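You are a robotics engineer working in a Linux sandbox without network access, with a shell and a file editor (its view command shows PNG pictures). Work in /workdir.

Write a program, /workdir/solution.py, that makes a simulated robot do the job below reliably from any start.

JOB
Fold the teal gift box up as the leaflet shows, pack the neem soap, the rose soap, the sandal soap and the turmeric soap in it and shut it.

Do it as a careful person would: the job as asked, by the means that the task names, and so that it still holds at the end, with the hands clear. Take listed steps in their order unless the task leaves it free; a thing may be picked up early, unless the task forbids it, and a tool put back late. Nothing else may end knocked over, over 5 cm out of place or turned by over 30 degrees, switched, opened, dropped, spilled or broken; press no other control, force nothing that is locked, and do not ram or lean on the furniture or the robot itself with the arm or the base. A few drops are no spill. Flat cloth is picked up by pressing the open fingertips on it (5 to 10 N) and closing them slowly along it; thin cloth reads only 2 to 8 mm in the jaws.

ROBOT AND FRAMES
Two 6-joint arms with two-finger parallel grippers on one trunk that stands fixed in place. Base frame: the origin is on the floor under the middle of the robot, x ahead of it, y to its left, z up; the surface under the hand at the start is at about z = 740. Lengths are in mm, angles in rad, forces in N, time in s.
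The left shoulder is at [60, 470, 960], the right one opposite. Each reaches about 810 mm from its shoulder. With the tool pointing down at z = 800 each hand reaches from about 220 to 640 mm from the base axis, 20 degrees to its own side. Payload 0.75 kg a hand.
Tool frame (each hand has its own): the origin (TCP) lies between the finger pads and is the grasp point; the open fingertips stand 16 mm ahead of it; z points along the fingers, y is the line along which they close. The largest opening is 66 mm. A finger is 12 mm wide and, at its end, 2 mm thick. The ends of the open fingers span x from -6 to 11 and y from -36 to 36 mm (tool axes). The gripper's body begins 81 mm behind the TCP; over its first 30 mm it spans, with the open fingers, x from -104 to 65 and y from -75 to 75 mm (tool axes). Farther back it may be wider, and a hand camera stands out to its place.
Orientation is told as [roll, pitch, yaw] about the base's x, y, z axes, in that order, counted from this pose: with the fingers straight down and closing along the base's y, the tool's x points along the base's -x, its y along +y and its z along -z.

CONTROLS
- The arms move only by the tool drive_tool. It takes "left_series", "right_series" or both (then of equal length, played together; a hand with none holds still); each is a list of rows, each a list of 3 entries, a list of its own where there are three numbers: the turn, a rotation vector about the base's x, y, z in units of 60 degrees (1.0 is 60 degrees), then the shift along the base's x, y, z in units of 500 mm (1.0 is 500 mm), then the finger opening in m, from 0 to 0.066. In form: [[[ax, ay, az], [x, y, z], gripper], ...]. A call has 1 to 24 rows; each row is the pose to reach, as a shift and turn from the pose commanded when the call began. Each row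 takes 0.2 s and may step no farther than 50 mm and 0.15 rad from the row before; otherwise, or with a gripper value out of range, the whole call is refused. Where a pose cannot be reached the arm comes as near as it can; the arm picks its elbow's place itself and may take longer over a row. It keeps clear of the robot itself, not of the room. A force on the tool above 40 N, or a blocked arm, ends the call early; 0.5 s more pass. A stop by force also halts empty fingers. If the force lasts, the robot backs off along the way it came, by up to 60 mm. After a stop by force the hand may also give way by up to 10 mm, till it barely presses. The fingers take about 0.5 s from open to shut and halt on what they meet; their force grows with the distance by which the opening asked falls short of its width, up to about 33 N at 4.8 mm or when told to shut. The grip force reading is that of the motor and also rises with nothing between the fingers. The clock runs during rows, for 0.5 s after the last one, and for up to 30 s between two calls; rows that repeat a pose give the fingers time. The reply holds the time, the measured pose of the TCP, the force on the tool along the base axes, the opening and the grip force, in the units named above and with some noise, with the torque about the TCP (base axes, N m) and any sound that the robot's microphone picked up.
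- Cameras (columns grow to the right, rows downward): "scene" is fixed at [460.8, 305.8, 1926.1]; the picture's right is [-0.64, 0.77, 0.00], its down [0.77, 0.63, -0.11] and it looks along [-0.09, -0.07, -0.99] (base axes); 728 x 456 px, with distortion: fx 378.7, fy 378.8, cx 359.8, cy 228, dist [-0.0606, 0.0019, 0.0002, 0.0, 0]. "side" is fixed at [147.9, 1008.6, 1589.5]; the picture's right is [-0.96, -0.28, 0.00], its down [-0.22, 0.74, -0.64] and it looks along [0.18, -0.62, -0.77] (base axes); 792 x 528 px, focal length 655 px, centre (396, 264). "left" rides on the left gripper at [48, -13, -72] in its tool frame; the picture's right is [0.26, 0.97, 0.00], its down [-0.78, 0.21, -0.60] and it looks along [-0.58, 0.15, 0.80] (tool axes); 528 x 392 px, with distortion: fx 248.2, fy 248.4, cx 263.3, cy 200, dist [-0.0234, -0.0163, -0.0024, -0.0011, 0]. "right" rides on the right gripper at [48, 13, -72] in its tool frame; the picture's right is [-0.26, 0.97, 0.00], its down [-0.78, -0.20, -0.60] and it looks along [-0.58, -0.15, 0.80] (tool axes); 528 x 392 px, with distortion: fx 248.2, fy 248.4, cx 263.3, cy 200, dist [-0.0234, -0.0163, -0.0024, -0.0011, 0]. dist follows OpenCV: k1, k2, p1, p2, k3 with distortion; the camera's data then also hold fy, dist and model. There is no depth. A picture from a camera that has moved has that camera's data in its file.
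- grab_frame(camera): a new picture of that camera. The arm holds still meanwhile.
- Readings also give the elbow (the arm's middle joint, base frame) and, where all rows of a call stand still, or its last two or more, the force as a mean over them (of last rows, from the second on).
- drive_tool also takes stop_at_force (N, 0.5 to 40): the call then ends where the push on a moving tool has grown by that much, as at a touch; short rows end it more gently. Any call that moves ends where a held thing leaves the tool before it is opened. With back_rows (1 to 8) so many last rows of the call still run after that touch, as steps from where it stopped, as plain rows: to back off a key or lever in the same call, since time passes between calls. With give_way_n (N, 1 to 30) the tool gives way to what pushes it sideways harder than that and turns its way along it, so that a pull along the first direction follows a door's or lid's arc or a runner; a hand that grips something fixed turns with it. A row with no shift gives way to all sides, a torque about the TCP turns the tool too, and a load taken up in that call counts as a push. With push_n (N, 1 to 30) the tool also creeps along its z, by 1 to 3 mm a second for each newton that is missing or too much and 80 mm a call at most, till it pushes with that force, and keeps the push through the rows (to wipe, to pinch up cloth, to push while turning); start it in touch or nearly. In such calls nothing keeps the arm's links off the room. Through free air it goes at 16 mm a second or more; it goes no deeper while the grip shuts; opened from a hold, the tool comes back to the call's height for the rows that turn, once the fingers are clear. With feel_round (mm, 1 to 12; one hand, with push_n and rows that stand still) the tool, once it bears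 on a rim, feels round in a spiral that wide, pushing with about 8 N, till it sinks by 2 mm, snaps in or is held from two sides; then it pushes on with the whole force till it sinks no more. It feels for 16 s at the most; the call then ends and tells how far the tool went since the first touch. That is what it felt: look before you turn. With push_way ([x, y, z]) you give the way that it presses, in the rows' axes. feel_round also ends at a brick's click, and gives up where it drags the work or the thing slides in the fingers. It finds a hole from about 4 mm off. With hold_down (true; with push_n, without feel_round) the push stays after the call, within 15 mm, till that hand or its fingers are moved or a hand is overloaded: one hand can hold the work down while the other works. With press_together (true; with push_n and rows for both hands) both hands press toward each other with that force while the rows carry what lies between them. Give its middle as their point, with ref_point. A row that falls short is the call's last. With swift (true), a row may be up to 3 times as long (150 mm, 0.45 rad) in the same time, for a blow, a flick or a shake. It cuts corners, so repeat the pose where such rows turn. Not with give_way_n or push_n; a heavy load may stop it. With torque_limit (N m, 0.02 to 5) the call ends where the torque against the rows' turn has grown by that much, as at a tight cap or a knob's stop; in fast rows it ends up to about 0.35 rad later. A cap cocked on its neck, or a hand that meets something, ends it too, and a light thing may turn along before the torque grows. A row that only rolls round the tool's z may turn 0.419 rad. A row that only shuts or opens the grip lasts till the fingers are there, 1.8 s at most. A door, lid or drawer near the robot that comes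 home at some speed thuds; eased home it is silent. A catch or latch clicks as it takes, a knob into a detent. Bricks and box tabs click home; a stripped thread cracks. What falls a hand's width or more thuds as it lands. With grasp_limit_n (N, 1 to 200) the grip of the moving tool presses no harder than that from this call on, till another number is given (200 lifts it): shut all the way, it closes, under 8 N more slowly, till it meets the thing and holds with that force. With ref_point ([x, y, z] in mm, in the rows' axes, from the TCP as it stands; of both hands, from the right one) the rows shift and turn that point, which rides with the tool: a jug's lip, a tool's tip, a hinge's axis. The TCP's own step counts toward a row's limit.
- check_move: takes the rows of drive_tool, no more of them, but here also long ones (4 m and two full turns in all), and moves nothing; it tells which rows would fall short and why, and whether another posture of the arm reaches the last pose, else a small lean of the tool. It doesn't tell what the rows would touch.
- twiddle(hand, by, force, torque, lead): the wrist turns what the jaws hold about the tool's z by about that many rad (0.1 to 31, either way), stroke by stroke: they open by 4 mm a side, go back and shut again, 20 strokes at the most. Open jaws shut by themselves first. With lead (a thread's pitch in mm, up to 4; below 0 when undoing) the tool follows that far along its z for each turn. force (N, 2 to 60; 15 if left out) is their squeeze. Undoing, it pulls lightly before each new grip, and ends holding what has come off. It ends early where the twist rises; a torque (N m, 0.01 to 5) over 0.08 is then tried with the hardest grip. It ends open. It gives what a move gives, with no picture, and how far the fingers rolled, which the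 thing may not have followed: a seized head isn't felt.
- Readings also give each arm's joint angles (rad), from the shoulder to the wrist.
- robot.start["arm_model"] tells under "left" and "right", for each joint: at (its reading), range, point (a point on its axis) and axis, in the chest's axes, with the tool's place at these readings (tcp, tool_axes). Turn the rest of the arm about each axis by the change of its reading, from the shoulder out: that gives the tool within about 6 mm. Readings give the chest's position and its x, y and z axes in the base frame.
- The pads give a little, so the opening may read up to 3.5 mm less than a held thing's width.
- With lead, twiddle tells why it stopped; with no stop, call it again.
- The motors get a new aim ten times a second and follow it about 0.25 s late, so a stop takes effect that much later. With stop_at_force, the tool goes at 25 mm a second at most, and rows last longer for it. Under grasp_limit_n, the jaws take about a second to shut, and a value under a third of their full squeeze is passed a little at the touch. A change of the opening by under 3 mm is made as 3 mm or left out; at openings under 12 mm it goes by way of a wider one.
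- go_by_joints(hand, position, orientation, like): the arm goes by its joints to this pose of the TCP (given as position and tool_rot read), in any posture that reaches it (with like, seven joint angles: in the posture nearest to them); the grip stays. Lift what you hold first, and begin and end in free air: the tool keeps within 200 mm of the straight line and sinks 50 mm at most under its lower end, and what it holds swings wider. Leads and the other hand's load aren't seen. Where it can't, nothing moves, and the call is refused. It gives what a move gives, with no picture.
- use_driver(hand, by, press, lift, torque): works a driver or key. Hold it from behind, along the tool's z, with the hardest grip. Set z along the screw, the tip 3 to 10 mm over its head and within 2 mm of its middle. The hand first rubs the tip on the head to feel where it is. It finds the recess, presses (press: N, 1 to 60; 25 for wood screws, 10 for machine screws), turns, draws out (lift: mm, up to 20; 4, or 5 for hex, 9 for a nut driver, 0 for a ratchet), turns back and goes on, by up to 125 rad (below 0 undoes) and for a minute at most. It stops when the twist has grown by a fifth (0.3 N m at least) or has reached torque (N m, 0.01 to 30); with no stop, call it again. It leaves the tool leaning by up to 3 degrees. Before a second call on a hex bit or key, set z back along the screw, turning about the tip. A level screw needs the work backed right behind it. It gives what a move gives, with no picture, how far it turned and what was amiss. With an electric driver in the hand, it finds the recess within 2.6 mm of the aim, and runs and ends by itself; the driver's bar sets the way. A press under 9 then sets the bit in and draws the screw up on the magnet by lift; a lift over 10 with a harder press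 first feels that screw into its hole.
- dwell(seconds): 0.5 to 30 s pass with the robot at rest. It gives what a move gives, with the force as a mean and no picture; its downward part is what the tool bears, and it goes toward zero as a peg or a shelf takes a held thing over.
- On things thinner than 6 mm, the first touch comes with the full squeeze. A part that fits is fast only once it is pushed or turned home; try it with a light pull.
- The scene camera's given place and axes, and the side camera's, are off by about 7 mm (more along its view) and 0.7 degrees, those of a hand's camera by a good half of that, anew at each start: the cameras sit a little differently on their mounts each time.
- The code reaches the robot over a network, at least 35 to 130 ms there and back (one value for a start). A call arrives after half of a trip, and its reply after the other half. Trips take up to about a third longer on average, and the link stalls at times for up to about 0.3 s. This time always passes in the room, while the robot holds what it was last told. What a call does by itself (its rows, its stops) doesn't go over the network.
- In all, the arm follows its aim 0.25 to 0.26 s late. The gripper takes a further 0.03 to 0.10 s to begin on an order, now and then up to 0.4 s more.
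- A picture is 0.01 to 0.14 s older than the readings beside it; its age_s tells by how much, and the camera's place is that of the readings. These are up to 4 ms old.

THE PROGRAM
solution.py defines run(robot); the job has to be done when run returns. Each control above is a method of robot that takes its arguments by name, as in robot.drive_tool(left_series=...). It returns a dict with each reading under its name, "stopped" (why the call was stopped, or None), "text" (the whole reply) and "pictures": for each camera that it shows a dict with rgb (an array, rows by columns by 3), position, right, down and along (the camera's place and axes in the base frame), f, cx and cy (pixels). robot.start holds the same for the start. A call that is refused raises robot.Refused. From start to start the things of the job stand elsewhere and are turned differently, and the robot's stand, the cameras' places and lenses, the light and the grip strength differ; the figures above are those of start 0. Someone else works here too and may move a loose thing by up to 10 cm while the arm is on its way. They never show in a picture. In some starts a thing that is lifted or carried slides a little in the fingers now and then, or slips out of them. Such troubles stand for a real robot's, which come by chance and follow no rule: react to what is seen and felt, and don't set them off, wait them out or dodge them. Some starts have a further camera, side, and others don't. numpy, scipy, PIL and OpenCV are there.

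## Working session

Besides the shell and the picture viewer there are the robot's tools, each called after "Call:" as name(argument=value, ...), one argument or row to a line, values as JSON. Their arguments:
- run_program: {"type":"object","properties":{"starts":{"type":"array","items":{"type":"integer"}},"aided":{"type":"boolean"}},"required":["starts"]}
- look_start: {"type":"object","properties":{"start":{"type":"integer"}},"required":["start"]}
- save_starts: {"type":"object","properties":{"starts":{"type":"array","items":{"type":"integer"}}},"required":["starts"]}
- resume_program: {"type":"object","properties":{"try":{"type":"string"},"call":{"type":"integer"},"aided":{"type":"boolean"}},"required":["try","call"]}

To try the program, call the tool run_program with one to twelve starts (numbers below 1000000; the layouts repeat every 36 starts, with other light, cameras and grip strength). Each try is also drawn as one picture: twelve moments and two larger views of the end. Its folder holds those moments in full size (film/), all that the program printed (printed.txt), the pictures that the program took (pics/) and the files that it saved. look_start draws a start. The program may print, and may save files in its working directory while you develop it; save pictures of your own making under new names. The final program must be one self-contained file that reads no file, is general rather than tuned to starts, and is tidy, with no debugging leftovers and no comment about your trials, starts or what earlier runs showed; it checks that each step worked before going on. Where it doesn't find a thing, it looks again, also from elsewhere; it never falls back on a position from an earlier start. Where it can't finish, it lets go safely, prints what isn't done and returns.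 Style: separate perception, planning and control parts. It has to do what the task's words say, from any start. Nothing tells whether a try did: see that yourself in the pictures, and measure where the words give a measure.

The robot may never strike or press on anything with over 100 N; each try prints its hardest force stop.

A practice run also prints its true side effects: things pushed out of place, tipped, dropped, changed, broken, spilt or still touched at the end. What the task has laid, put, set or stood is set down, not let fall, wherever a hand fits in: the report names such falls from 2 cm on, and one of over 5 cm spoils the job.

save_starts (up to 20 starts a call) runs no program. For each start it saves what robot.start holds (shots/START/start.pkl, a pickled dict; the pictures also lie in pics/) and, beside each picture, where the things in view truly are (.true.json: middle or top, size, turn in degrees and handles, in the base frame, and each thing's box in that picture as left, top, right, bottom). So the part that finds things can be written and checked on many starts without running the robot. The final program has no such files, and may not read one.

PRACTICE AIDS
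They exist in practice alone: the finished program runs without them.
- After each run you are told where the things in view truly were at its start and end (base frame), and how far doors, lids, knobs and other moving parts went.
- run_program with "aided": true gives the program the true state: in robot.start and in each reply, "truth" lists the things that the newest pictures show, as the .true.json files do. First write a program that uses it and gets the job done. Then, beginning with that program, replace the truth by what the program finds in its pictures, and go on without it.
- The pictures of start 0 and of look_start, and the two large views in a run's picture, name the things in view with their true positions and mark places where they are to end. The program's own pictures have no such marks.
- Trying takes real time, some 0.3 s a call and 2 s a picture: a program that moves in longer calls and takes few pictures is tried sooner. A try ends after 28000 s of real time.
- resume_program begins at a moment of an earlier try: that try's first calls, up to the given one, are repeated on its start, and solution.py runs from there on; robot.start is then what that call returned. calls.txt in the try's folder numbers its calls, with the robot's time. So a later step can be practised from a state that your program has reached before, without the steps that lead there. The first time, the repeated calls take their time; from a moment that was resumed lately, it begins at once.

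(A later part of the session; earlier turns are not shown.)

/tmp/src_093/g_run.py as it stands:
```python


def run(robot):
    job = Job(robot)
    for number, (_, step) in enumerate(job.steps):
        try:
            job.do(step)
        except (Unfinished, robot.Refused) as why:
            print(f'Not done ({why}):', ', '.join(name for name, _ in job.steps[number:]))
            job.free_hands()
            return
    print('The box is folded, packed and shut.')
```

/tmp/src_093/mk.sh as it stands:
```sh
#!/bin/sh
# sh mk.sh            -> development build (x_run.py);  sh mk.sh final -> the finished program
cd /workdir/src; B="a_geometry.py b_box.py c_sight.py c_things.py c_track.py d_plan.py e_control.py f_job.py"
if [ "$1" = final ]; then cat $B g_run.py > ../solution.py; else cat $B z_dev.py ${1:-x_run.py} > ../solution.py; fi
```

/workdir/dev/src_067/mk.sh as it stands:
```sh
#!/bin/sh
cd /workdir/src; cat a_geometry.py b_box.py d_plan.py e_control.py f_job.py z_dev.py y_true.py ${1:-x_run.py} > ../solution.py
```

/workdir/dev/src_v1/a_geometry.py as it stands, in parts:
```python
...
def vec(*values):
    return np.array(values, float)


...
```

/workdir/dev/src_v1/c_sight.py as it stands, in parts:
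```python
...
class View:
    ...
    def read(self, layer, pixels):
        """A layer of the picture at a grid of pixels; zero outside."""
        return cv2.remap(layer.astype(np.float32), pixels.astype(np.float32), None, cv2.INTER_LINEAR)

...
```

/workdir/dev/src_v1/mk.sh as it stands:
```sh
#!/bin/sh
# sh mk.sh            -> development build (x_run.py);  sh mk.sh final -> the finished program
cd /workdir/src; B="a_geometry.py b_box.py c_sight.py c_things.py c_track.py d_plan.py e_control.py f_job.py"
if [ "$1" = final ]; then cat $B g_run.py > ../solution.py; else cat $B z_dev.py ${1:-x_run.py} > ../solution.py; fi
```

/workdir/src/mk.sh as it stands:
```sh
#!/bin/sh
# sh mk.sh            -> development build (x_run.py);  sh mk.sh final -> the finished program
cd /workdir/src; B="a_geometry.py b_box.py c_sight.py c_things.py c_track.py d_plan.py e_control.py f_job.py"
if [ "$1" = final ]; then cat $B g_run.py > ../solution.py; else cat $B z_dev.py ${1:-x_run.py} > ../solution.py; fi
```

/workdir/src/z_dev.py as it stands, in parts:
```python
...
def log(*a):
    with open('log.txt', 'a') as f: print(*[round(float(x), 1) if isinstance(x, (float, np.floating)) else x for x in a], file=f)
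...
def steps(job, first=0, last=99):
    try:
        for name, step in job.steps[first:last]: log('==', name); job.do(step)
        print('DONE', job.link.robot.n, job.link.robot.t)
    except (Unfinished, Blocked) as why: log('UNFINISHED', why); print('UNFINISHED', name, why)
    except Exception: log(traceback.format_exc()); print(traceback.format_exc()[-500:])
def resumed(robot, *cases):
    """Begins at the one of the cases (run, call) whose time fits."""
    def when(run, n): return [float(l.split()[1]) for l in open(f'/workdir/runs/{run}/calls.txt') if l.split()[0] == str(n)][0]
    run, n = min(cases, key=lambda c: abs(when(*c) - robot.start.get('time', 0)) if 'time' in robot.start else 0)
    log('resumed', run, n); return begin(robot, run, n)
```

```bash
cd /workdir; sed -n 420,620p src/f_job.py; cat src/g_run.py
```

```text
                was_upright = self.attempt(self.stand_lid_up, chosen[0])
                self.look(OPEN, self.as_before(*OPEN))
                if was_upright and self.box.angles['back wall'] > 30 and self.lid_angle() > 42:   # it springs half way back
                    return
        raise Unfinished('the back wall does not stay up')

    def raise_lid(self, hold, flip):
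        self.take(hold.side)
        holder, arm = self.hold(hold), self.take('left', alone=False)
        up, back = lid_raising_ways(self.box.angles, flip)
        self.grip(arm, up[0], 20)
        arm.follow(self.placed(up[1:]), step=20)
        self.link.wait(3)
        arm.follow(self.placed(back), step=20)
        arm.let_go(40)
        holder.lift()

    def get_behind_lid(self):
        """Brings the left hand behind the raised lid, and gives its ways from there on."""
        left = self.take('left', alone=False)
        parts = list(map(self.placed, lid_lowering_ways(self.box.angles['back wall'], self.box.angles['lid'])))
        left.travel(parts[0][0], max(190, self.box.height() + 15))
        left.reach(parts[0][0])
        return left, parts

    def stand_lid_up(self, hold):
        self.take(hold.side)
        holder = self.hold(hold)
        left, (behind, standing, *_) = self.get_behind_lid()
        left.follow(standing, step=12)
        self.link.wait(5)
        left.follow((behind + standing)[::-1], step=20)
        holder.lift()

    # ---- The soaps

    def pack_soaps(self):
        self.look_for_tray()
        goal = self.planner.tray_place(self.tray, [(self.box.pose, self.box.angles)], 25, 490)
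        self.ready(soap_steps(), FOR_PACKING, also_clear_of=[goal])
        self.move_tray(goal)
        for _ in range(3):
            for name, options, spot in zip(SOAP_HUES, soap_steps(), SOAP_PLACES):
                self.pack(name, options, spot)
            if all(is_packed(self.look_for_soap(name), self.box.pose) for name in SOAP_HUES):
                return
        raise Unfinished('the soaps do not stay in the box')

    def pack(self, name, options, spot):
        """Takes a soap to its place from wherever it lies; in the end, anywhere in the box will do."""
        for tries in range(6):
            soap = self.look_for_soap(name)
            if is_packed(soap, self.box.pose) and (tries > 2 or is_in_its_place(soap, self.box.pose, spot)):
                return
            self.attempt(self.carry_soap, name, soap, self.ready([options], FOR_PACKING)[0].ways[0], spot[2])
            self.look()
        raise Unfinished(f'the {name} is not in the box')

    def look_for_soap(self, name):
        for pictures in self.looks(['right'], [self.tray, self.box.pose]):
            pose, clearness = find_soap(self.eyes.views(pictures), name, TRAY_FLOOR)
            if clearness.max() > SOAP_SEEN:
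                return pose
        raise Unfinished(f'the {name} is not to be seen')

    def carry_soap(self, name, soap, down, off):
        arm, along = self.take('right'), off * np.sign(down.R[1, 0])
        gap = 47 if is_packed(soap, self.box.pose) else 56
        arm.travel(picking_way(soap, along, gap), 110)
        closer, clearness = find_soap(self.eyes.views(self.eyes.shoot('scene', 'right')), name, TRAY_FLOOR)
        if clearness.max() < SOAP_SEEN or np.linalg.norm((closer - soap)[:2]) > 15:
            raise Blocked('the soap has been moved')
        arm.reach(picking_way(closer, along, gap).shifted(UP * 35), tries=1)
        arm.reach(picking_way(closer, along, gap))
        arm.pinch(14)
        down = down.placed(self.box.pose).opened(0)
        for move in (lambda: arm.travel(down, 74), lambda: arm.reach(down.shifted(UP * 25)), lambda: arm.follow([down], step=10)):
            if arm.width() < 15:
                raise Blocked('the soap is not in the fingers')
            move()
        arm.follow([down.opened(45)] * 2 + [down.opened(45).backed(60)])

    # ---- The lid

    def wings_are_in(self):
        return self.lid_angle() > 140 and min(self.box.angles['left wing'], self.box.angles['right wing']) > 68

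    def lid_is_down(self):
        return self.lid_angle() > 168 and self.wings_are_in() and self.box.angles['flap'] > 60

    def shut_lid(self):
        for _ in range(9):
            is_down = self.lid_is_down()
            if is_down:
                self.attempt(self.press_lid)
            elif self.wings_are_in():
                self.attempt(self.tuck_flap)
            else:
                self.ready(lid_steps(), FOR_PACKING)
                self.attempt(self.close_lid)
            self.look(SHUT, *AJAR, self.as_before(*SHUT))
            if is_down and self.lid_is_down():
                return
        raise Unfinished('the lid does not stay shut')

    def bear_on(self, way, height, side='right'):
        arm = self.take(side)
        self.hover(arm, way, height)
        arm.press(way.placed(self.box.pose))
        return arm

    def close_lid(self):
        right = self.bear_on(front_holding_way(), 80)
        left, (taken, *parts) = self.get_behind_lid()
        for part in parts:
            left.follow(part, step=12)
            taken += part
            if left.lag() > 11:
                left.follow(taken[::-1])
                raise Blocked('a wing has caught on a side')
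        left.follow(self.placed(wing_leaving_ways()), step=12)
        right.follow(self.placed(front_leaving_ways()))
        self.park('right')
        if not (self.eyes.locate(self.eyes.shoot(*CAMERAS), [HALF_DOWN]) and self.wings_are_in()):
            raise Blocked('the wings have not gone in')
        self.tuck_flap()

    def tuck_flap(self):
        """The right hand takes the springy lid over; the left one backs the box while the flap goes in."""
        right, left = self.take('right', alone=False), self.take('left', alone=False)
        tucking, pressing = flap_tucking_ways(self.lid_angle() - 90, self.box.angles['flap'])
        before, above, on_flap = self.placed(flap_reaching_ways(tucking[0]))
        right.travel(before, self.box.height() + 20)
        right.reach(above)
        right.follow([on_flap])
        self.box.pose[:2] = place(self.box.pose, -6 * X)[:2]   # the backing fingers push the box a little
        over, beyond, near, behind = self.placed(backing_ways())
        left.travel(over, 110)
        left.follow([beyond])
        left.reach(near)
        left.follow([behind], step=4)
        right.follow(self.placed(tucking), step=8)
        if right.measured().p[2] > right.aim().p[2] + 10:
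            raise Blocked('the flap has caught on the front wall')
        right.follow(self.placed(pressing), step=8)
        self.link.wait(5)
        right.lift(100)
        left.follow([left.aim().backed(100)])

    def press_lid(self):
        options = [Option(side, [lid_pressing_way(flip)], None) for side in SHOULDER for flip in FLIPS]
        option = self.planner.easiest(options, self.box.pose)
        arm = self.bear_on(option.ways[0], 100, option.side)
        self.link.wait(3)
        arm.lift()

    # ---- Tidying up

    def tidy_up(self):
        self.look_for_tray()
        for _ in range(3):
            poses = np.c_[place(self.box.pose, np.arange(0, 260, 10)[:, None] * X)[:, :2], np.full(26, self.box.pose[2])]
            clear = self.planner.clearance(poses, self.box.angles, np.linspace(self.tray, self.home, 5))
            if clear[0] > 8:
                break
            self.attempt(self.push_box, poses[np.argmax(np.minimum(clear, 20))])
            self.look()
        self.move_tray(self.home)

    def push_box(self, goal):
        options = [Option('right', [box_pushing_way(flip)], None) for flip in FLIPS]
        way = self.planner.easiest(options, [self.box.pose, goal]).ways[0]
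        arm = self.take('right')
        self.hover(arm, way.shifted(X * -15), 70)
        arm.reach(way.shifted(X * -15).placed(self.box.pose))
        arm.follow([way.placed(goal)], step=10)
        self.box.pose = goal
        arm.follow([arm.aim().backed(APPROACH)])

    def seat_lid(self):
        """Pushing the box can work the flap up a little, so the lid is pressed once more."""
        for _ in range(3):
            is_pressed = self.wings_are_in() and self.attempt(self.press_lid)
            self.look(SHUT, *AJAR, self.as_before(*SHUT))
            if is_pressed and self.lid_is_down():
                break
        if not self.lid_is_down():
            raise Unfinished('the lid is not down')


def run(robot):
    job = Job(robot)
    todo = [name for name, _ in job.steps]
    for name, step in job.steps:
        try:
            job.do(step)
            todo.remove(name)
        except (Unfinished, robot.Refused) as why:
            print(f'Given up on {name}: {why}.')
            job.free_hands()
            if step != job.shut_lid:   # an open lid does not keep the tray from being put back
                break
    print('Not done: ' + ', '.join(todo) + '.' if todo else 'The box is folded, packed and shut.')
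```

```bash
cd /workdir; cat src/e_control.py; grep -n "def ear_options" -A45 src/d_plan.py; grep -n "class Planner" -A130 src/d_plan.py
```

```text
# ======================================================================================
# Arm control
# ======================================================================================

class Blocked(Exception):
    """A move cannot go on: the hand has met something, the place is out of reach, or the work has moved."""


class Link:
    """The robot, its arms and its latest readings."""

    def __init__(self, robot):
        self.robot, self.readings, self.clicks = robot, robot.start, 0
        self.arms = {side: Arm(self, side) for side in SHOULDER}

    def wait(self, seconds):
        self.readings = self.robot.dwell(seconds=seconds)

    def play(self, arm, steps, **options):
        """Sends an arm its steps of (joints, opening, push); goes on where only a grip has lost touch."""
        while steps:
            rows, states = arm.rows(steps)
            try:
                self.readings = self.robot.drive_tool(**options, **{arm.side + '_series': rows})
            except self.robot.Refused as why:
                raise Blocked(why) from why
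            self.clicks += self.readings['text'].count('click')
            why = self.readings['stopped'] or ('out of reach' if 'out of reach' in self.readings['text'] else None)
            if why:
                self.recover(arm)
                if 'left the tool' not in why:
                    raise Blocked(why)
                done = int(np.argmin([np.abs(q - arm.state.q).sum() for q, _, _ in steps[:len(states)]]))
            else:
                done, (arm.commanded, arm.state) = len(states), states[-1]
            steps = steps[done:]

    def recover(self, moved):
        """A stop ends the commands of both arms, so a hand that was holding the box down presses anew."""
        moved.state = moved.state._replace(gap=min(WIDEST, moved.width()))
        moved.relax(slack=bool(self.readings['stopped']))
        if self.readings['stopped']:
            other = self.arms[OTHER[moved.side]]
            push = other.state.push
            other.relax(slack=True)
            if push.any():
                other.follow([other.aim()._replace(push=push)])


class Arm:
    """One arm, commanded in true coordinates, ahead of its joints' play, sag and give."""
    PLAY = vec(3, 16, 8, 2, 4.5, 3.5) / 1000        # rad
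    SAG = vec(0, 3.2, 1.1, 8, 3, 0) / 1000          # rad per N m of its own weight
    STIFFNESS = vec(105, 245, 280, 30, 80, 12)      # N m per rad
    ROLL_END = JOINT_HIGH[5] - 0.05
    State = namedtuple('State', 'q heading gap push')

    def __init__(self, link, side):
        self.link, self.side, self.flaws = link, side, Flaws(side)
        self.state = self.State(self.joints(), np.zeros(6), min(WIDEST, self.width()), np.zeros(3))
        self.relax()

    def width(self):
        return self.link.readings[self.side + '_width']

    def joints(self):
        """Joint readings, worked back from the tool's pose, which is told more finely."""
        readings = self.link.readings
        fine = inverse(self.side, vec(*readings[self.side + '_position']), tool_axes(readings, self.side))
        coarse = np.delete(readings[self.side + '_joint angles'], 2) * JOINT_SIGNS[self.side]
        return fine if np.abs(fine - coarse).max() < 0.05 else coarse

    def measured(self):
        return Way(*self.flaws.forward(self.joints()), self.width())

    def aim(self):
        return Way(*self.flaws.forward(self.state.q), self.state.gap, self.state.push)

    def lag(self):
        return np.linalg.norm(self.measured().p - self.aim().p)

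    def joints_for(self, p, R, roll):
        """Joints for one pose or many, coming from a roll of the wrist; at the end of its travel the wrist stays behind."""
        q = self.flaws.inverse(p, R)
        q[..., 5] = np.clip(roll + (q[..., 5] - roll + np.pi) % (2 * np.pi) - np.pi, -self.ROLL_END, self.ROLL_END)
        return q

    def solve(self, way, roll=0.0):
        q = self.joints_for(way.p, way.R, roll)
        if joint_margin(q) < 0.01:
            raise Blocked('out of reach')
        return q

    def command(self, state):
        p, R, points, directions = chain(self.side, state.q)
        masses = ((0.8, points[1:3].mean(0), 2), (0.75, points[2:4].mean(0), 3), (1.0, points[3] + R[:, 2] * 85, 6))

        def torques(force, at):
            return (directions * np.cross((at - points) / 1000, force)).sum(1)

        weight = sum(torques(-9.81 * mass * UP, at) * (np.arange(6) < borne_by) for mass, at, borne_by in masses)
        return (state.q - self.SAG * weight + self.PLAY * state.heading
                + torques(state.push, p + R @ TIP) / self.STIFFNESS)

    def relax(self, slack=False):
        """Take the present pose for the one that was aimed at; slack joints stand in the middle of their play."""
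        self.state = self.state._replace(q=self.joints(), push=np.zeros(3))
        self.commanded = self.command(self.state._replace(heading=np.zeros(6)) if slack else self.state)

    def rows(self, steps):
        """The rows of one call, and the command and the state after each step that they take."""
        origin, start = forward(self.side, self.commanded)
        rows, states, state, last = [], [], self.state, self.commanded
        for q, gap, push in steps:
            state = self.State(q, np.clip(state.heading + (q - state.q) / 0.0015, -1, 1), gap, push)
            command = self.command(state)
            parts = ways_between(*(Way(*forward(self.side, joints), gap) for joints in (last, command)), 46, 0.14)
            if rows and len(rows) + len(parts) > 24:
                break
            rows += [[(turn_between(start, way.R) / (np.pi / 3)).tolist(), ((way.p - origin) / 500).tolist(),
                      float(np.clip(gap, 0, WIDEST)) / 1000] for way in parts]
            last = command
            states.append((command, state))
        return rows, states

    def follow(self, ways, step=30.0, spin=0.11, jaw=100.0, **options):
        """Go straight from way to way, by at most so many mm, rad and mm of opening a row."""
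        steps, q = [], self.state.q
        for a, b in zip([self.aim(), *ways], ways):
            for way in ways_between(a, b, step, spin, jaw):
                q = self.solve(way, q[5])
                steps.append((q, way.gap, way.push))
        self.link.play(self, steps, **options)

    def reach(self, way, tolerance=0.7, tries=2):
        """Go to a way through free air, and mend what is left of the error."""
        for _ in range(tries):
            self.relax()
            self.follow([way])
            if self.lag() < tolerance:
                break

    def travel(self, way, height):
        """Rise, and swing by the joints to above a way, with the fingertips so high over the table."""
        def going_up(w, q):
            """Joints on the way up from w, drawing in where the arm is too short."""
            yield q
            top = max(w.p[2], TABLE + height + TIP[2])
            inward = unit((SHOULDER[self.side] - w.p) * (1, 1, 0))
            for z in np.linspace(w.p[2], top, int((top - w.p[2]) / 35) + 2)[1:]:
                joints = self.joints_for(vec(*w.p[:2], z) + np.arange(0, 200, 5)[:, None] * inward, w.R, q[5])
                if joint_margin(joints).max() > 0.02:
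                    yield joints[np.argmax(joint_margin(joints) > 0.02)]

        self.relax()
        rise, fall = list(going_up(self.aim(), self.state.q)), list(going_up(way, self.solve(way)))
        count = int((np.abs(fall[-1] - rise[-1]) / vec(0.08, 0.08, 0.08, 0.13, 0.13, 0.13)).max()) + 1
        swing = [*np.linspace(rise[-1], fall[-1], count + 1)[1:], fall[-1]]
        self.link.play(self, [(q, self.state.gap, np.zeros(3)) for q in rise[1:]] + [(q, way.gap, np.zeros(3)) for q in swing])

    def get_to(self, way, height):
        """Travel with an empty hand; where that is broken off, draw back and try once more."""
        try:
            self.travel(way, height)
        except Blocked:
            self.draw_back(self.state.gap, 25)
            self.travel(way, height)

    def draw_back(self, gap, distance):
        """Lets go and retreats: along the fingers if the arm can, else upwards, else up and away from the trunk."""
        for direction in (-self.aim().R[:, 2], UP, unit(UP + X)):
            with suppress(Blocked):
                self.relax()
                way = self.aim().opened(gap)
                return self.follow([way, way, way.shifted(direction * distance)], jaw=12)

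    def pinch(self, force):
        self.follow([self.aim().opened(0)] * 3, jaw=8, grasp_limit_n=force)

    def slide_down(self, force):
        """Bears down on what is pinched, and eases the grip till the fingers slide."""
        self.relax()
        down = self.aim()._replace(gap=0, push=-force * UP)
        self.follow([down])
        self.follow([down] * 3, grasp_limit_n=8)
        self.relax()

    def let_go(self, gap=26.0, distance=APPROACH):
        way = self.aim().shifted(0).opened(gap)
        self.follow([way, way, way.backed(distance)], jaw=12)

    def press(self, way):
        """Come down on the way's point and bear on it with its push."""
        self.reach(way.shifted(UP * 4.5))
        self.follow([way.shifted(UP * 0.5), way], step=3)

    def press_flat(self, way):
        """Press on something that lies flat on the table, and learn from the touch how high the hand truly is."""
        self.press(way)
        for _ in range(4):
            error = self.measured().p[2] - way.p[2] - 0.5
            if error > 8:
                raise Blocked('the hand has come down on something')
            self.flaws.shoulder[2] -= error
            if abs(error) < 0.9:
                return
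            self.follow([way], step=3)

    def rock_off(self):
        """Eases a leaning fingertip towards upright where it stands, for it may have dug into the card."""
        way = self.aim()
        tip, axis = way.p + way.R @ TIP, np.cross(UP, way.R[:, 2])
        if np.linalg.norm(axis) > sin(30):
            self.follow([tips_at(tip + UP / 2, turn(unit(axis), angle) @ way.R, way.gap) for angle in (0, 8, 16, 24)])

    def lift(self, by=70.0):
        way = self.aim()
        self.follow([way.shifted(UP * 3), way.shifted(UP * by)])
329:def ear_options(name, angles, side):
330-    stops = np.linspace(angles[name], 152, 6)
331-    return [Option(side, with_approach(ear_ways(name, angles, flip, stops)), flip) for flip in FLIPS]
332-
333-
334-def holding_options(side, u, lean, force):
335-    places = (0,) if 0 < u < 60 else (-30, 0, 30)
336-    return [Option(side, [holding_way(u, v, lean, flip, force), holding_way(u, v, min(lean, 25), flip, 0).shifted(UP * 70)], None)
337-            for flip in FLIPS for v in places]
338-
339-
340-def front_steps(angles):
341-    """The options for holding the box down, rolling the front wall, pressing it home and, before all that, raising it."""
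342-    return [holding_options('left', 48, 45, 16),
343-            [Option('right', Roller(flip).keys(), Roller(flip)) for flip in FLIPS],
344-            [Option('right', [seating_way(flip)], None) for flip in FLIPS],
345-            [Option('right', with_approach(wall_raising_ways(angles, flip)[0][::4]), flip) for flip in FLIPS]]
346-
347-
348-def back_steps(angles):
349-    """The options for holding the box down, pushing the back wall upright and, before that, raising it off the table."""
350-    return [[Option('right', [base_holding_way(), base_holding_way().shifted(UP * 70)], None)],
351-            [Option('left', sum(lid_lowering_ways(30, 1)[:2], [])[::2], None)],
352-            [Option('left', with_approach(lid_raising_ways(angles, flip)[0][::5]), flip) for flip in FLIPS]]
353-
354-
355-def soap_steps():
356-    return [[Option('right', [soap_way(vec(u, v + off, CARD), 90, flip, 44)], flip) for flip in FLIPS]
357-            for u, v, off in SOAP_PLACES]
358-
359-
360-def lid_steps():
361-    """The options for the right hand and the left one in shutting the lid."""
362-    tucking = sum(flap_tucking_ways(61, 35), [])[::5]
363-    return [[Option('right', [*front_leaving_ways(), *flap_reaching_ways(tucking[0]), *tucking], None)],
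364-            [Option('left', sum(lid_lowering_ways(46, 2), [])[::3] + wing_leaving_ways()[::3] + backing_ways(), None)]]
365-
366-
367-def room_from_lid(way, angles):
368-    """How far a hand that comes down to a way stays from the edges of the lid, its wings and the flap."""
369-    edges = (footprint(angles, ('lid', 'flap', 'left wing', 'right wing')) - way.p) @ way.R
370-    blocks = HAND_BLOCKS + [block((-27, 27), (-40, 40), (-72, 16))]
371-    return min(np.maximum(corners.min(0) - (0, 0, 999) - edges, edges - corners.max(0)).max(1).min() for corners in blocks)
372-
373-
374-class Planner:
374:class Planner:
375-    """Judges steps by the joint travel and the room that they leave to spare, and finds places for them."""
376-    AMPLE = 0.18
377-
378-    def __init__(self, room):
379-        self.room = room
380-
381-    def comfort(self, option, poses):
382-        poses = np.atleast_2d(poses)
383-        worst, roll = np.full(len(poses), 1.0), None
384-        for way in option.ways:
385-            p, R = place(poses, way.p), turn(UP, poses[:, 2]) @ way.R
386-            q = inverse(option.side, p, R)
387-            hand = p[:, None] + hand_points(max(way.gap, 30)) @ np.swapaxes(R, 1, 2)
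388-            off_platform = np.maximum(hand[..., 0] - PLATFORM_FRONT, hand[..., 2] - PLATFORM_TOP)
389-            spare = [np.minimum(off_platform, self.room.off_stand(hand)).min(1) + 3,
390-                     option.farthest - np.linalg.norm((p - SHOULDER[option.side])[:, :2], axis=1)]
391-            if way.push.any():
392-                spare.append(self.room.on_table(p) - way.gap / 2)
393-            bent = np.nan_to_num(np.minimum(q[:, 2] - UPPER_ARM_BEND, q[:, 4]) - 0.22)   # elbow and wrist are not to be straight
394-            worst = np.minimum.reduce([worst, joint_margin(q), bent, np.min(spare, 0) / 120])
395-            if roll is not None:   # the wrist cannot pass the end of its roll
396-                worst[np.abs(q[:, 5] - roll) > np.pi] = -1
397-            roll = q[:, 5]
398-        return worst
399-
400-    def easiest(self, options, poses):
401-        return max(options, key=lambda option: self.comfort(option, poses).min())
402-
403-    def choose(self, options, pose, enough):
404-        """The easiest of the options with the box where it is, or None."""
405-        option = self.easiest(options, pose)
406-        return option if self.comfort(option, pose)[0] >= enough else None
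407-
408-    def clearance(self, poses, angles, trays):
409-        """Of the box at these poses, from trays, leaflet, the robot's platform and the table's edges."""
410-        poses, edges = np.atleast_2d(poses), footprint(angles)
411-        points = place(poses, edges)
412-        high = points[:, edges[:, 2] > PLATFORM_UNDERSIDE - TABLE - 8, 0]
413-        spare = [self.room.off_stand(points).min(1) - 10, self.room.on_table(poses) - 50,
414-                 high.min(1, initial=999) - PLATFORM_FRONT]
415-        return np.min(spare + [outside(points, tray, TRAY).min(1) for tray in trays], 0)
416-
417-    def box_place(self, steps, angles, trays, usual, turnable=True):
418-        """A pose near the usual one at which each step has an easy option, and nothing is in the way."""
419-        yaws = usual[2] + (np.arange(-40, 41, 5) if turnable else np.zeros(1))
420-        poses = block(np.arange(270, 461, 10), np.arange(-110, 331, 10), yaws)
421-        clear = self.clearance(poses, angles, trays)
422-        keep = clear >= min(12, clear.max())
423-        poses, clear = poses[keep], clear[keep]
424-        ease = np.min([np.max([self.comfort(option, poses) for option in options], 0) for options in steps], 0)
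425-        away = np.linalg.norm((poses - usual) * (1, 1, 3), axis=1)
426-        return poses[np.argmax(1500 * np.minimum(ease, self.AMPLE) + 3 * np.minimum(clear, 25) - away)]
427-
428-    def carrying(self, box, goal, trays):
429-        """A grip on a standing wall, and the poses through which it takes the box towards the goal."""
430-        angles, grips = box.angles, []
431-        for flip in (1, -1):
432-            for wall in ('left side', 'right side'):
433-                if angles[wall] > 55:
434-                    held = {**angles, wall: stood_up(angles[wall])}
435-                    grips += [grip_on(wall, held, u, sign(wall) * 127.5, -sign(wall) * Y, flip) for u in (-32, 0, 32)]
436-        room = np.minimum([room_from_lid(grip, angles) for grip in grips], 20)
437-        grips = [grip for grip, spare in zip(grips, room) if spare > room.max() - 5]
438-        t = np.linspace(0, 1, 13)
439-        early, late = np.minimum(2 * t, 1), np.maximum(2 * t - 1, 0)
440-        paths = [box.pose + (goal - box.pose) * np.c_[shift, shift, spin]
441-                 for shift, spin in ((t, t), (early, t), (t, late), (t, early), (late, t))]
442-        path = max(paths, key=lambda poses: min(8, self.clearance(poses[1:], angles, trays).min()))
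443-        options = [Option(side, [grip, grip.backed(APPROACH)], None) for side in SHOULDER for grip in grips]
444-        ease = np.array([np.minimum.accumulate(self.comfort(option, path)) for option in options])
445-        for option, row in zip(options, ease):   # the wrist cannot pass the end of its roll on the way
446-            ways = [option.ways[0].placed(pose) for pose in path]
447-            roll = inverse(option.side, np.array([w.p for w in ways]), np.array([w.R for w in ways]))[:, 5]
448-            row[1:][np.cumsum(np.abs(np.diff(roll)) > 2) > 0] = -1
449-        count = int((ease.max(0) >= np.clip(ease[:, 1].max(), 0.015, 0.05)).sum())
450-        if count < 2:
451-            raise Blocked('no hand can move the box')
452-        return options[int(np.argmax(ease[:, count - 1]))], path[:count]
453-
454-    def tray_place(self, tray, boxes, room, farthest):
455-        """A place near the tray's, within the right arm's reach, that leaves room for boxes (pose, angles)."""
456-        poses = block(np.arange(310, 721, 10), np.arange(-480, 0, 10), [tray[2]])
457-        poses = poses[(self.room.on_table(poses) >= 70) & (np.linalg.norm(poses[:, :2] - SHOULDER['right'][:2], axis=1) < farthest)]
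458-        clear = outside(np.concatenate([place(pose, footprint(angles)) for pose, angles in boxes]), poses, TRAY).min(1)
459-        return poses[np.argmax(20 * np.minimum(clear, room) - np.linalg.norm(poses - tray, axis=1))]
460-
461-
462-def free_spot(tray, soaps):
463-    """The offset from the tray's middle, as small as may be, at which a finger has room between the soaps."""
464-    offsets = block(np.arange(-60, 61, 3), np.arange(-60, 61, 3), [0])
465-    room = np.min([outside(offsets + tray, soap, SOAP) for soap in soaps] + [np.full(len(offsets), 25)], 0)
466-    return offsets[np.argmax(np.minimum(room, 14) * 8 + room - 0.3 * np.linalg.norm(offsets, axis=1))]
467-
468-
469-def tray_way(pose, yaw_of_hand):
470-    """Shut fingers press on the middle of the tray, leaning outwards as far as the reach demands."""
471-    outward = (vec(*pose[:2], 0) - SHOULDER['right']) * (1, 1, 0)
472-    lean = np.interp(np.linalg.norm(outward), (540, 690), (0, 36))
473-    R = axes(unit(outward) * sin(lean) - UP * cos(lean), turn(UP, yaw_of_hand) @ Y)
474-    return tips_at(vec(*pose[:2], TABLE + TRAY_FLOOR - 0.5), R, 0, push=-8 * UP, lowest=True)
```

```bash
cd /workdir; cat dev/ears.py; cat dev/brief.py; sed -n 300,333p src/d_plan.py; grep -n "Option = " -B2 -A4 src/*.py; cat src/z_dev.py | sed -n 1,145p
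```

```text
exec(open('/workdir/dev/p0.py').read())
import os
rows=[]
for run in [os.path.basename(p) for p in sorted(glob.glob('/workdir/runs/10[356]_start*')+glob.glob('/workdir/runs/09[356]_start*'))]:
    try: mounts,R=pickle.load(open(f'/workdir/runs/{run}/records.pkl','rb'))
    except Exception: continue
    A=lambda r,n:r['true'][ANGLE[n]]
    k=[i for i,r in enumerate(R) if r['guesses'] and r['guesses'][0].get('back wall')==28]
    if not k: continue
    k=k[0]
    def last(n,lo,hi,step):
        for r in R[lo:hi][::step]:
            if not np.isnan(A(r,n)): return A(r,n)
        return np.nan
    e=[i for i,r in enumerate(R) if r['guesses'] and any('back ear' in g for g in r['guesses'][0])]
    first={n:[(r['after'][ANGLE[n]],A(r,n)) for r in R[:k] if r['guesses'] and n in r['guesses'][0] and r['guesses'][0][n]>70] for n in('left back ear','right back ear')}
    rows.append((run,last('left back ear',e[-1],k,-1),last('right back ear',e[-1],k,-1),last('left side',e[-1],k,-1),last('right side',e[-1],k,-1),A(R[k],'lid'),R[k]['after'][ANGLE['lid']],R[k]['after'][ANGLE['back wall']],R[k-1]['after'][ANGLE['left back ear']],R[k-1]['after'][ANGLE['right back ear']],first['left back ear'][-1:],first['right back ear'][-1:]))
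for r in sorted(rows,key=lambda r:np.nanmin([r[1],r[2],99])): print(r[0],'lbe %.0f rbe %.0f ls %.0f rs %.0f | lid %.0f (seen %.0f, bw %.0f) | seen ears %.0f %.0f |'%r[1:10],np.round(r[10]).ravel(),np.round(r[11]).ravel())
import sys,re
# one line per step of each run's log: what was done and what went amiss
for run in sys.argv[1:]:
    L=open(f'/workdir/runs/{run}/log.txt').read().split('\n'); o=''; last=None
    for l in L:
        w=l.split()
        if not w: continue
        if w[0]=='==': o+=' |'
        elif w[0] in('prise','bend'): last=w[0][0]
        elif w[0] in('slide','carry','slide_tray','push_box','turn_ears','roll_front','raise_wall','lock_front','close_lid','tuck_again','press_lid','carry_soap','raise_lid','stand_lid_up'): o+=' '+{'slide':'s','carry':'c','slide_tray':'T','push_box':'P','turn_ears':'E','roll_front':'ROLL','raise_wall':'up','lock_front':'LOCK','close_lid':'LID','tuck_again':'TUCK','press_lid':'PRESS','carry_soap':'S','raise_lid':'RAISE','stand_lid_up':'STAND'}[w[0]]
        elif w[0]=='!!': o+=' click' if 'click' in l else f' !{w[1]}'+('(thud)' if 'thud' in l else '(reach)' if 'reach' in l else '')
        elif w[0]=='blocked' and 'stopped' not in l: o+=' ['+' '.join(w[3:8])+']'
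        elif 'MOVED' in l: o+=' MOVED'
        elif 'UNSOUND' in l: o+=' UNSOUND'+w[0]
        elif len(w)>2 and w[2]=='look':
            if last:
                k=[x for x in w if re.match(r'(ls|rs|wt|rw|lw|f)=',x)]; k=[x for x in k if not x.startswith('wt')] or k
                o+=f' {last}'+(re.sub(r'.*=','',k[-1]) if k else '?')
            last=None; t=w[1]
        elif w[0] in('UNFINISHED','Traceback'): o+=' '+l[:90]
    print(run,t,o)
    """The open hand at a place, its camera seeing the target through the gap between the fingers."""
    dx, dy = target[:2] - (x, y)
    slant = np.degrees(np.arctan2(np.hypot(dx, dy) + 48, height + 72))
    return viewing_way(x, y, height, np.degrees(np.arctan2(dy, dx)), np.clip(slant - 58, -22, 20))


def calibrating_ways(side):
    """Views of the blank in the middle of the table, from postures that tell the joints' errors apart."""
    s = sign(side)
    return [viewing_way(x, s * y, 150, s * heading, lean) for x, y, heading, lean in (
        (420, 160, -135, 25), (240, 160, -135, -25), (280, 80, -30, 25), (280, -40, 30, -25),
        (460, 60, 30, 25), (480, 120, 120, -25))]


# Where the hands wait (x, y, height). The right arm stays low and stretched, for a drying rack hangs over it.
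PARKING = {'left': (270, 400, 340), 'right': (470, -360, 260)}
LOOKOUTS = ((440, 220, 240), (330, 130, 220), (460, 100, 220))   # for the left hand; mirrored for the right


Option = namedtuple('Option', 'side ways choice farthest', defaults=[900.0])   # one manner of doing a step
FLIPS = (1, -1)   # the two ways round of a pair of fingers


def lever_options(name, side):
    reach = {'side': 35, 'wall': 15, 'wing': 12, 'flap': 40}[name[-4:]]
    levers = [Lever(name, along, flip) for along in (-reach, 0, reach) for flip in FLIPS]
    return [Option(side, lever.keys(), lever, 500) for lever in levers]


def ear_options(name, angles, side):
    stops = np.linspace(angles[name], 152, 6)
    return [Option(side, with_approach(ear_ways(name, angles, flip, stops)), flip) for flip in FLIPS]


src/d_plan.py-317-
src/d_plan.py-318-
src/d_plan.py:319:Option = namedtuple('Option', 'side ways choice farthest', defaults=[900.0])   # one manner of doing a step
src/d_plan.py-320-FLIPS = (1, -1)   # the two ways round of a pair of fingers
src/d_plan.py-321-
src/d_plan.py-322-
src/d_plan.py-323-def lever_options(name, side):


# ---- development only
import os, pickle, time, traceback
np.set_printoptions(linewidth=220, suppress=True, precision=0)
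NAMES = {n: 'teal gift box ' + n.replace('wing', 'lid wing').replace('flap', 'lid flap') for n in CREASES}
SHORT = {n: ''.join(w[0] for w in n.split()) for n in CREASES}
class D: override, peeking, job, records, frame = False, set(), None, [], np.zeros(3)
def log(*a):
    with open('log.txt', 'a') as f: print(*[round(float(x), 1) if isinstance(x, (float, np.floating)) else x for x in a], file=f)
Arm.grip_force = lambda s: s.link.readings[s.side + '_grip_force']
class Counting:
    before = spy = None
    def __init__(s, robot): s.robot, s.n, s.start, s.t, s.Refused = robot, 0, robot.start, 0, robot.Refused
    def __getattr__(s, name):
        def call(**kw):
            r = getattr(s.robot, name)(**kw); s.n += 1
            if name == 'grab_frame': s.last = r
            else:
                s.t = r['time']; t = [l for l in r['text'].split('\n') if any(w in l.lower() for w in ('heard', 'reach', 'leant', 'struck'))]
                if r['stopped'] and s.before:
                    held = [k for k in ('left', 'right') if k + '_series' not in kw and D.job.arms[k].state.push.any()]
                    if held: log('   stop', s.n, r['stopped'][:60], 'holder F', np.int32(s.before[held[0] + '_force']), '->', np.int32(r[held[0] + '_force'])); s.spy = held[0]
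                elif s.spy: log('   again', s.n, [k[0] + str(len(v)) for k, v in kw.items() if 'series' in k], np.int32(r[s.spy + '_force'])); s.spy = None
                s.before = r
                if t or (r['stopped'] and 'left the tool' not in r['stopped']): log('  !!', s.n, [k[0] for k in kw if 'series' in k], (r['stopped'] or '')[:70], str(t)[:100], *[np.int32(r[k[:-6] + 'force']) for k in kw if 'series' in k])
            return r
        return call
def true_box(th, x):
    """Pose and angles from the truth, nan where not in view."""
    out = np.full(17, np.nan)
    for n, f in NAMES.items():
        if f in th: out[ANGLE[n]] = th[f]['now']
    if 'teal gift box' in th:
        b = th['teal gift box']; yaw = x[2] + (b['yaw'] + 90 - x[2] + 180) % 360 - 180; num = den = 0
        for n in ('left side', 'right side', 'front wall', 'back wall'):
            if NAMES[n] in th:
                a = np.cross(PANELS[n].outward, UP) @ turn(UP, yaw).T; t = vec(*th[NAMES[n]]['axis']); c = np.cross(a, t * np.sign(a @ t))[2]; num += np.degrees(c); den += 1
        out[:3] = *b['centre'][:2], yaw + (num / den if den else 0)
        out[:3] += D.frame; out[:2] += np.radians(D.frame[2]) * vec(40 - out[1], out[0] - 345)
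    return out
class TracedEyes(Eyes):
    def shoot(s, *cameras):
        out = []
        for c in cameras:
            p = Eyes.shoot(s, c)[0]; p.n, p.truth = s.robot.n, {t['name']: t for t in s.robot.last.get('truth') or []}; out.append(p)
        return out
    def adopt(s, fit): s.fit = fit; return Eyes.adopt(s, fit)
    def report(s, kind, pictures, before, guesses, ok, t0):
        th = {}
        for p in pictures[-3:]: th.update(p.truth)
        x = s.fit.x; true = true_box(th, x); e = x[:17] - true
        D.records.append(dict(kind=kind, pics=[(p.n, p.camera) for p in pictures], before=before, guesses=guesses, after=x, true=true, th=th, ok=ok))
        pickle.dump((s.mounts, D.records), open('records.pkl', 'wb'))
        show = [n for n in CREASES if abs(x[ANGLE[n]] - before[ANGLE[n]]) > 4 or abs(e[ANGLE[n]]) > 5 or any(n in g for g in guesses)]
        with np.printoptions(precision=1):
            log(s.robot.n, f't{s.robot.t:.0f}', kind, np.int32(x[:3]), 'e', e[:3], f'{s.fit.agreeing}/{s.fit.contradicted}', '' if ok else 'UNSOUND',
                *[f"{SHORT[n]}={x[ANGLE[n]]:.0f}" + ('' if np.isnan(true[ANGLE[n]]) else f"({true[ANGLE[n]]:.0f})") for n in show], f'{time.process_time() - t0:.1f}s')
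        if D.override and kind == 'look' and th:
            if np.nanmax(np.abs(np.r_[e[:3], 0]) / (3.5, 3.5, 1.5, 1)) > 1 and D.job.fine: s.box.pose = true[:3].copy(); log('   OVERRIDE pose')
            for n in CREASES:
                if abs(e[ANGLE[n]]) > 7 or not ok and not np.isnan(true[ANGLE[n]]): s.box.angles[n] = true[ANGLE[n]]; log('   OVERRIDE', n)
            return True
        return ok
    def calibrate(s, pictures, search=False):
        b, t0 = s.unknowns(), time.process_time(); ok = s.report('cal', pictures, b, [], Eyes.calibrate(s, pictures, search), t0)
        if len(pictures) > 3: log('   errors', s.errors)
        D.job.fine = len(pictures) > 10
        if D.job.fine: D.frame = D.frame + (D.records[-1]['after'][:3] - D.records[-1]['true'][:3]); D.job.fine = list(D.frame)
        return ok
    def locate(s, pictures, guesses):
        b, t0 = s.unknowns(), time.process_time(); return s.report('look', pictures, b, guesses, Eyes.locate(s, pictures, guesses), t0)
    def box_is_in_place(s, pictures):
        ok = Eyes.box_is_in_place(s, pictures)
        if not ok: x = s.unknowns(); log('   hover', s.robot.n, f'MOVED {true_box(pictures[0].truth, x)[:3] - x[:3]}')
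        return ok
def peek(tag, arm=None, cams=('scene',)):
    job = D.job; th = {}
    for p in job.eyes.shoot(*cams): th.update(p.truth)
    true = true_box(th, job.eyes.unknowns()); o = ''; back = turn(UP, -job.box.pose[2]); seen = job.__dict__.setdefault('shown', np.zeros(17))
    if arm: o = f"{arm.side[0]} err {back @ (arm.measured().p - arm.aim().p)} w {arm.width()}/{arm.state.gap:.0f} g {arm.grip_force()} F {back @ job.link.readings[arm.side + '_force']}"
    if th.get('teal gift box', {}).get('tilt', 0) > 0.8: o += f" TILT {th['teal gift box']['tilt']}"
    log('     ', job.link.robot.n, tag, o, '|', np.r_[(back @ vec(*(true - job.eyes.unknowns()[:17])[:2], 0))[:2], true[2] - job.box.pose[2]], *[f'{SHORT[n]}={true[ANGLE[n]]:.0f}' for n in CREASES if abs(true[ANGLE[n]] - seen[ANGLE[n]]) > 1.5])
    job.shown = np.where(np.abs(true - seen) > 1.5, true, seen)
STACK = []
def traced(cls, name, brief=None):
    plain = getattr(cls, name)
    def wrapper(s, *a, **k):
        if brief: log(' ', name, *brief(s, *a, **k))
        STACK.append(name)
        try: return plain(s, *a, **k)
        except Blocked as why: log('   blocked in', name, str(why)[:50]) if brief else 0; raise
        finally: STACK.pop()
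    setattr(cls, name, wrapper)
for name in ('turn_ears', 'roll_front', 'raise_wall', 'lock_front', 'close_lid', 'raise_lid', 'stand_lid_up', 'tuck_flap', 'free_hands', 'press_lid'): traced(Job, name, lambda s, *a: [])
for name in ('slide', 'carry', 'push_box', 'slide_tray'): traced(Job, name, lambda s, g: [np.array(g).ravel()])
for name in ('prise', 'bend'): traced(Job, name, lambda s, arm, lever, *a: [arm.side, lever.hinge[:2], lever.flip])
traced(Job, 'carry_soap', lambda s, n, *a: [n])
def after(cls, name, then):
    plain = getattr(cls, name)
    def wrapper(s, *a, **k): r = plain(s, *a, **k); then(s, r, *a); return r
    setattr(cls, name, wrapper)
def followed(arm, r, *a):
    if STACK and STACK[-1] in D.peeking and sys._getframe(2).f_code.co_name == STACK[-1]: peek(f'L{sys._getframe(2).f_lineno}', arm, CAMERAS)
import sys
after(Arm, 'follow', followed)
after(Arm, 'slide_down', lambda s, r, f: D.peeking and peek('slid', s))
after(Arm, 'pinch', lambda s, r, f: log('   pinch', s.width(), s.grip_force()))
after(Arm, 'press_flat', lambda s, r, w: log('   touch', s.side, s.flaws.shoulder[2] - D.job.eyes.flaws(s.side).shoulder[2], 'err', np.round(s.measured().p - w.p, 1).tolist()))
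after(Lever, 'prising', lambda s, r, b, t, w, p: log('   slack', w - s.depth - b))
after(Link, 'wait', lambda s, r, t: STACK[-1:] in (['prise'], ['bend']) and log('   widths', *[f'{a.width()}/{a.state.gap:.0f} g{a.grip_force()} F{np.linalg.norm(r0[k + "_force"]):.0f}' for r0 in [s.readings] for k, a in s.arms.items() if a.state.push.any()]))
def seen_tray(s, r):
    th = {k: v for p in s.pictures[-3:] for k, v in p.truth.items()}; t = th.get('guest soap tray')
    log('  tray', s.tray, t and s.tray - (*t['centre'][:2], s.tray[2] - (s.tray[2] - t['yaw'] + 90) % 180 + 90))
after(Job, 'look_for_tray', seen_tray)
def seen_soap(s, r, name):
    th = {k: v for p in s.pictures[-3:] for k, v in p.truth.items()}; t = th.get(name)
    log('  ', name, r, 'in box', (turn(UP, -s.box.pose[2]) @ (r - s.box.pose))[:2], t and ('e', r - (*t['centre'][:2], r[2] - (r[2] - t['yaw'] + 90) % 180 + 90), t['centre'][2], t['tilt']))
after(Job, 'look_for_soap', seen_soap)
def keep(job, *_):
    arms = {k: {f: tuple(v) if f == 'state' else v.__dict__ if f == 'flaws' else v for f, v in a.__dict__.items() if f != 'link'} for k, a in job.arms.items()}
    job.kept[job.link.robot.n] = pickle.dumps((arms, job.box.pose, job.box.angles, job.eyes.errors, job.eyes.mounts, job.tray, job.home, job.watching, job.fine, job.eyes.worked))
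    pickle.dump((job.kept, job.planner and job.planner.room.__dict__), open('kept.pkl', 'wb'))
after(Job, 'look', keep); after(Job, 'calibrate', keep)
def begin(robot, source=None, n=None):
    job = D.job = Job.__new__(Job); job.kept, job.fine = {}, False
    if source and 'pictures' not in robot.start or source and len(robot.start['pictures']) < 3: robot.start['pictures'] = pickle.load(open('/workdir/shots/0/start.pkl', 'rb'))['pictures']
    Job.__init__(job, Counting(robot)); job.eyes.__class__ = TracedEyes
    if source:
        kept, room = pickle.load(open(f'/workdir/runs/{source}/kept.pkl', 'rb')); job.link.robot.n = n
        arms, job.box.pose, job.box.angles, job.eyes.errors, job.eyes.mounts, job.tray, job.home, job.watching, job.fine, job.eyes.worked = pickle.loads(kept[n])
        D.frame = np.array(job.fine or np.zeros(3)); job.planner = Planner(Room.__new__(Room)); job.planner.room.__dict__.update(room)
        for k, d in arms.items(): job.arms[k].__dict__.update(d); job.arms[k].state = Arm.State(*d['state']); job.arms[k].flaws = Flaws(k); job.arms[k].flaws.__dict__.update(d['flaws'])
    return job
def steps(job, first=0, last=99):
    try:
        for name, step in job.steps[first:last]: log('==', name); job.do(step)
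        print('DONE', job.link.robot.n, job.link.robot.t)
    except (Unfinished, Blocked) as why: log('UNFINISHED', why); print('UNFINISHED', name, why)
    except Exception: log(traceback.format_exc()); print(traceback.format_exc()[-500:])
def resumed(robot, *cases):
    """Begins at the one of the cases (run, call) whose time fits."""
    def when(run, n): return [float(l.split()[1]) for l in open(f'/workdir/runs/{run}/calls.txt') if l.split()[0] == str(n)][0]
    run, n = min(cases, key=lambda c: abs(when(*c) - robot.start.get('time', 0)) if 'time' in robot.start else 0)
    log('resumed', run, n); return begin(robot, run, n)
```

```bash
cd /workdir; cat dev/p0.py | head -20; cat > dev/earstops.py <<'E'
exec(open('/workdir/dev/p0.py').read())
import os,re
rows=[]
for p in sorted(glob.glob('/workdir/runs/10[356]_start*')+glob.glob('/workdir/runs/09[356]_start*')):
    L=open(p+'/log.txt').read().split('\n'); pose=None; inear=False; k=0
    for i,l in enumerate(L):
        if l.startswith('=='): inear='ears' in l
        m=re.search(r'(look|cal) \[\s*(-?\d+)\s+(-?\d+)\s+(-?\d+)\]',l)
        if m: pose=vec(*map(float,m.groups()[1:]))
        if inear and '!!' in l: print(os.path.basename(p),pose,l.strip()[:120])
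        if inear and 'turn_ears' in l: k+=1; rows.append((os.path.basename(p),k,pose))
P=np.array([r[2] for r in rows if r[1]==2]); print(len(P)); print(np.percentile(P,[0,10,25,50,75,90,100],axis=0))
for r in rows:
    if r[1]==2: print(r[0],r[2],end='; ')
E
python3 dev/earstops.py
```

```text
import sys,time,pickle,json,glob; sys.path.insert(0,'/workdir'); sys.path.insert(0,'/workdir/dev')
exec(''.join(open('/workdir/src/'+f).read() for f in('a_geometry.py','b_box.py','c_sight.py','c_things.py','c_track.py')))
np.set_printoptions(linewidth=220,suppress=True,precision=1)
def mount_of(start,h):
    c=Picture(h,start['pictures'][h]); R=Rotation.from_euler('xyz',start[h+'_tool_rot']).as_matrix()@FINGERS_DOWN
    return R.T@(c.p-start[h+'_position']),R.T@c.R
def draw(pics,x,reach=2,zoom=1):
    out=[]
    for v in views_of(pics,x):
        im=cv2.resize(v.picture.rgb[...,::-1].astype(np.uint8),None,fx=zoom,fy=zoom,interpolation=cv2.INTER_CUBIC); sh=Shape(x)
        for P in sh.polygons: cv2.polylines(im,[np.int32(((v.pixels(along_outline(P,10))+.5)*zoom-.5)*8)],True,(0,255,255),1,cv2.LINE_AA,3)
        for t in sh.match(v,reach).target: cv2.circle(im,tuple(np.int32((t+.5)*zoom)),1,(0,0,255),-1)
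        out.append(im)
    return out
093_start1 [349.   0.  89.] !! 246 ['r'] stopped in row 21 (right hand): the force on the tool passed its limit [] [10 12  1]
093_start1 [349.   0.  89.] !! 249 ['r'] stopped in row 9 (right hand): the force on the tool passed its limit  [] [-25 -24  -7]
093_start1 [349.   0.  89.] !! 251 ['r'] stopped in row 5 (right hand): the force on the tool passed its limit  [] [-26 -22  -7]
096_start21 [358.  -1.  89.] !! 273 [] stopped (left hand): the force on the tool passed its limit at 40 N (t []
105_start128 [349.  -5.  89.] !! 333 ['l'] stopped in row 24 (left hand): the force on the tool passed its limit  [] [-12  15  -1]
106_start129 [359.   0.  89.] !! 289 ['l'] stopped in row 20 (left hand): the force on the tool passed its limit  [] [ 22 -24   2]
106_start131 [359.   0.  89.] !! 288 ['l'] stopped in row 21 (left hand): the force on the tool passed its limit  [] [ 6 -6  2]
106_start134 [349. -11.  89.] !! 278 ['l'] stopped in row 21 (left hand): the force on the tool passed its limit  [] [ 11 -13   0]
52
[[346.  -11.   84. ]
 [349.   -4.   89. ]
 [349.8  -2.   89. ]
 [351.5   0.   89. ]
 [360.    2.   89. ]
 [361.9  18.8  90. ]
 [390.   29.  104. ]]
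093_start1 [349.   0.  89.]; 093_start11 [348.   2.  90.]; 093_start12 [351.  -3.  89.]; 093_start13 [353.   7.  84.]; 093_start15 [361.  19.  89.]; 093_start17 [361.  -1.  90.]; 093_start2 [349.  -1.  89.]; 093_start4 [351.  -3.  89.]; 093_start6 [351.   0.  90.]; 093_start8 [361.  19.  89.]; 096_start14 [351.  -2.  89.]; 096_start18 [358.  19.  89.]; 096_start20 [350.  -2.  89.]; 096_start21 [358.  -1.  89.]; 096_start23 [389.  12. 104.]; 096_start24 [349.   0.  90.]; 096_start25 [351.  -4.  89.]; 096_start26 [348.   2.  89.]; 096_start27 [346.   0.  88.]; 096_start3 [350.  17.  84.]; 096_start5 [361.  29.  85.]; 096_start9 [360.  -2.  89.]; 103_start28 [349.  -1.  89.]; 103_start29 [360.  -1.  89.]; 103_start31 [389.   9. 104.]; 103_start32 [353.  -1.  89.]; 103_start34 [390.  10. 104.]; 103_start35 [361.   0.  90.]; 103_start43 [351.  -4.  89.]; 103_start46 [351.  -5.  89.]; 103_start47 [360.  -1.  90.]; 103_start54 [390.  12. 104.]; 103_start55 [352.   2.  89.]; 103_start61 [349.   1.  89.]; 105_start120 [349.   0.  89.]; 105_start121 [359.  19.  89.]; 105_start124 [360.  19.  89.]; 105_start125 [363.   0.  89.]; 105_start126 [353.  -4.  90.]; 105_start128 [349.  -5.  89.]; 106_start122 [350.  -2.  89.]; 106_start123 [351.  -4.  89.]; 106_start127 [352.   1.  89.]; 106_start129 [359.   0.  89.]; 106_start130 [349.  -6.  89.]; 106_start131 [359.   0.  89.]; 106_start132 [351.  -1.  89.]; 106_start133 [350.  -3.  89.]; 106_start134 [349. -11.  89.]; 106_start135 [348.  -5.  88.]; 106_start138 [362.   0.  89.]; 106_start141 [361.  -1.  89.]; 
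```

```bash
cd /workdir/src; cat x_ear.py; cat > x_res.py <<'E'
def run(robot):
    steps(resumed(robot, ('106_start134', 265)), 2, 99)
E
sh mk.sh x_res.py; grep -n "==" ../runs/106_start134/log.txt; sed -n '/folding the ears/,/locking/p' ../runs/106_start134/log.txt
```

```text
def run(robot):
    job = resumed(robot, ('106_start134', 265)); job.turned_ears |= set(EARS['right']); name = 'right back ear'
    plain, wait = Job.grip, Link.wait
    def waiting(s, t):
        if STACK[-1:] == ['turn_ears']:
            a = s.arms['left']; log('   at the end: F', s.readings['left_force'], 'err', a.measured().p - a.aim().p, 'g', a.grip_force()); wait(s, t); peek('held', a, CAMERAS)
        else: wait(s, t)
    Link.wait = waiting
    for force in (14, 7, 14, 7, 14, 7):
        Job.grip = lambda s, arm, way, f, gap=30: plain(s, arm, way, force if gap == 38 else f, gap)
        log('== force', force)
        hold, option = job.ready([holding_options('right', -145, -25, 9), ear_options(name, job.box.angles, 'left')], FOR_FRONT)
        if not job.attempt(job.turn_ears, hold, {name: option}): job.look(job.as_before(name))
1:== clearing the work place
18:== folding the sides up
58:== folding the ears in
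81:== locking the front wall
113:== creasing the wings and the flap
153:== folding the back wall up
164:== packing the soaps
195:== shutting the lid
== folding the ears in
  carry [350. -10.  90.]
   pinch 1.9 25.7
234 t481 look [350  -9  89] e [-1.1  1.7 -0.4] 356/4  0.8s
  turn_ears
   touch left -0.1 err [-0.6, 1.0, 0.5]
   pinch 2.2 13.6
251 t517 look [349 -10  88] e [-1.   0.6 -0.5] 172/0  rs=85(86) rfe=84(85) 0.8s
   pinch 2.2 13.5
265 t551 look [349 -11  89] e [-1.3  0.8 -0. ] 202/0  ls=85(85) lfe=86 0.6s
  turn_ears
   touch right 0.6 err [2.7, -1.6, 0.5]
   pinch 2.2 13.3
   stop 278 stopped in row 21 (left hand): the force on the tool passed  holder F [-5 -3 21] -> [-1  0  2]
  !! 278 ['l'] stopped in row 21 (left hand): the force on the tool passed its limit  [] [ 11 -13   0]
   again 279 ['r2'] [-5 -2 16]
   blocked in turn_ears stopped in row 21 (left hand): the force on the to
  free_hands
287 t597 look [348 -17  88] e [-1.   1.9 -0.2] 358/3  lbe=-9 rs=73(74) rbe=75 0.9s
  turn_ears
   touch right 0.6 err [2.6, 0.2, 0.5]
   pinch 2.2 13.3
305 t636 look [349 -16  88] e [-0.9  1.3 -0.3] 271/1  ls=84(85) lbe=80(86) 0.9s
== locking the front wall
```

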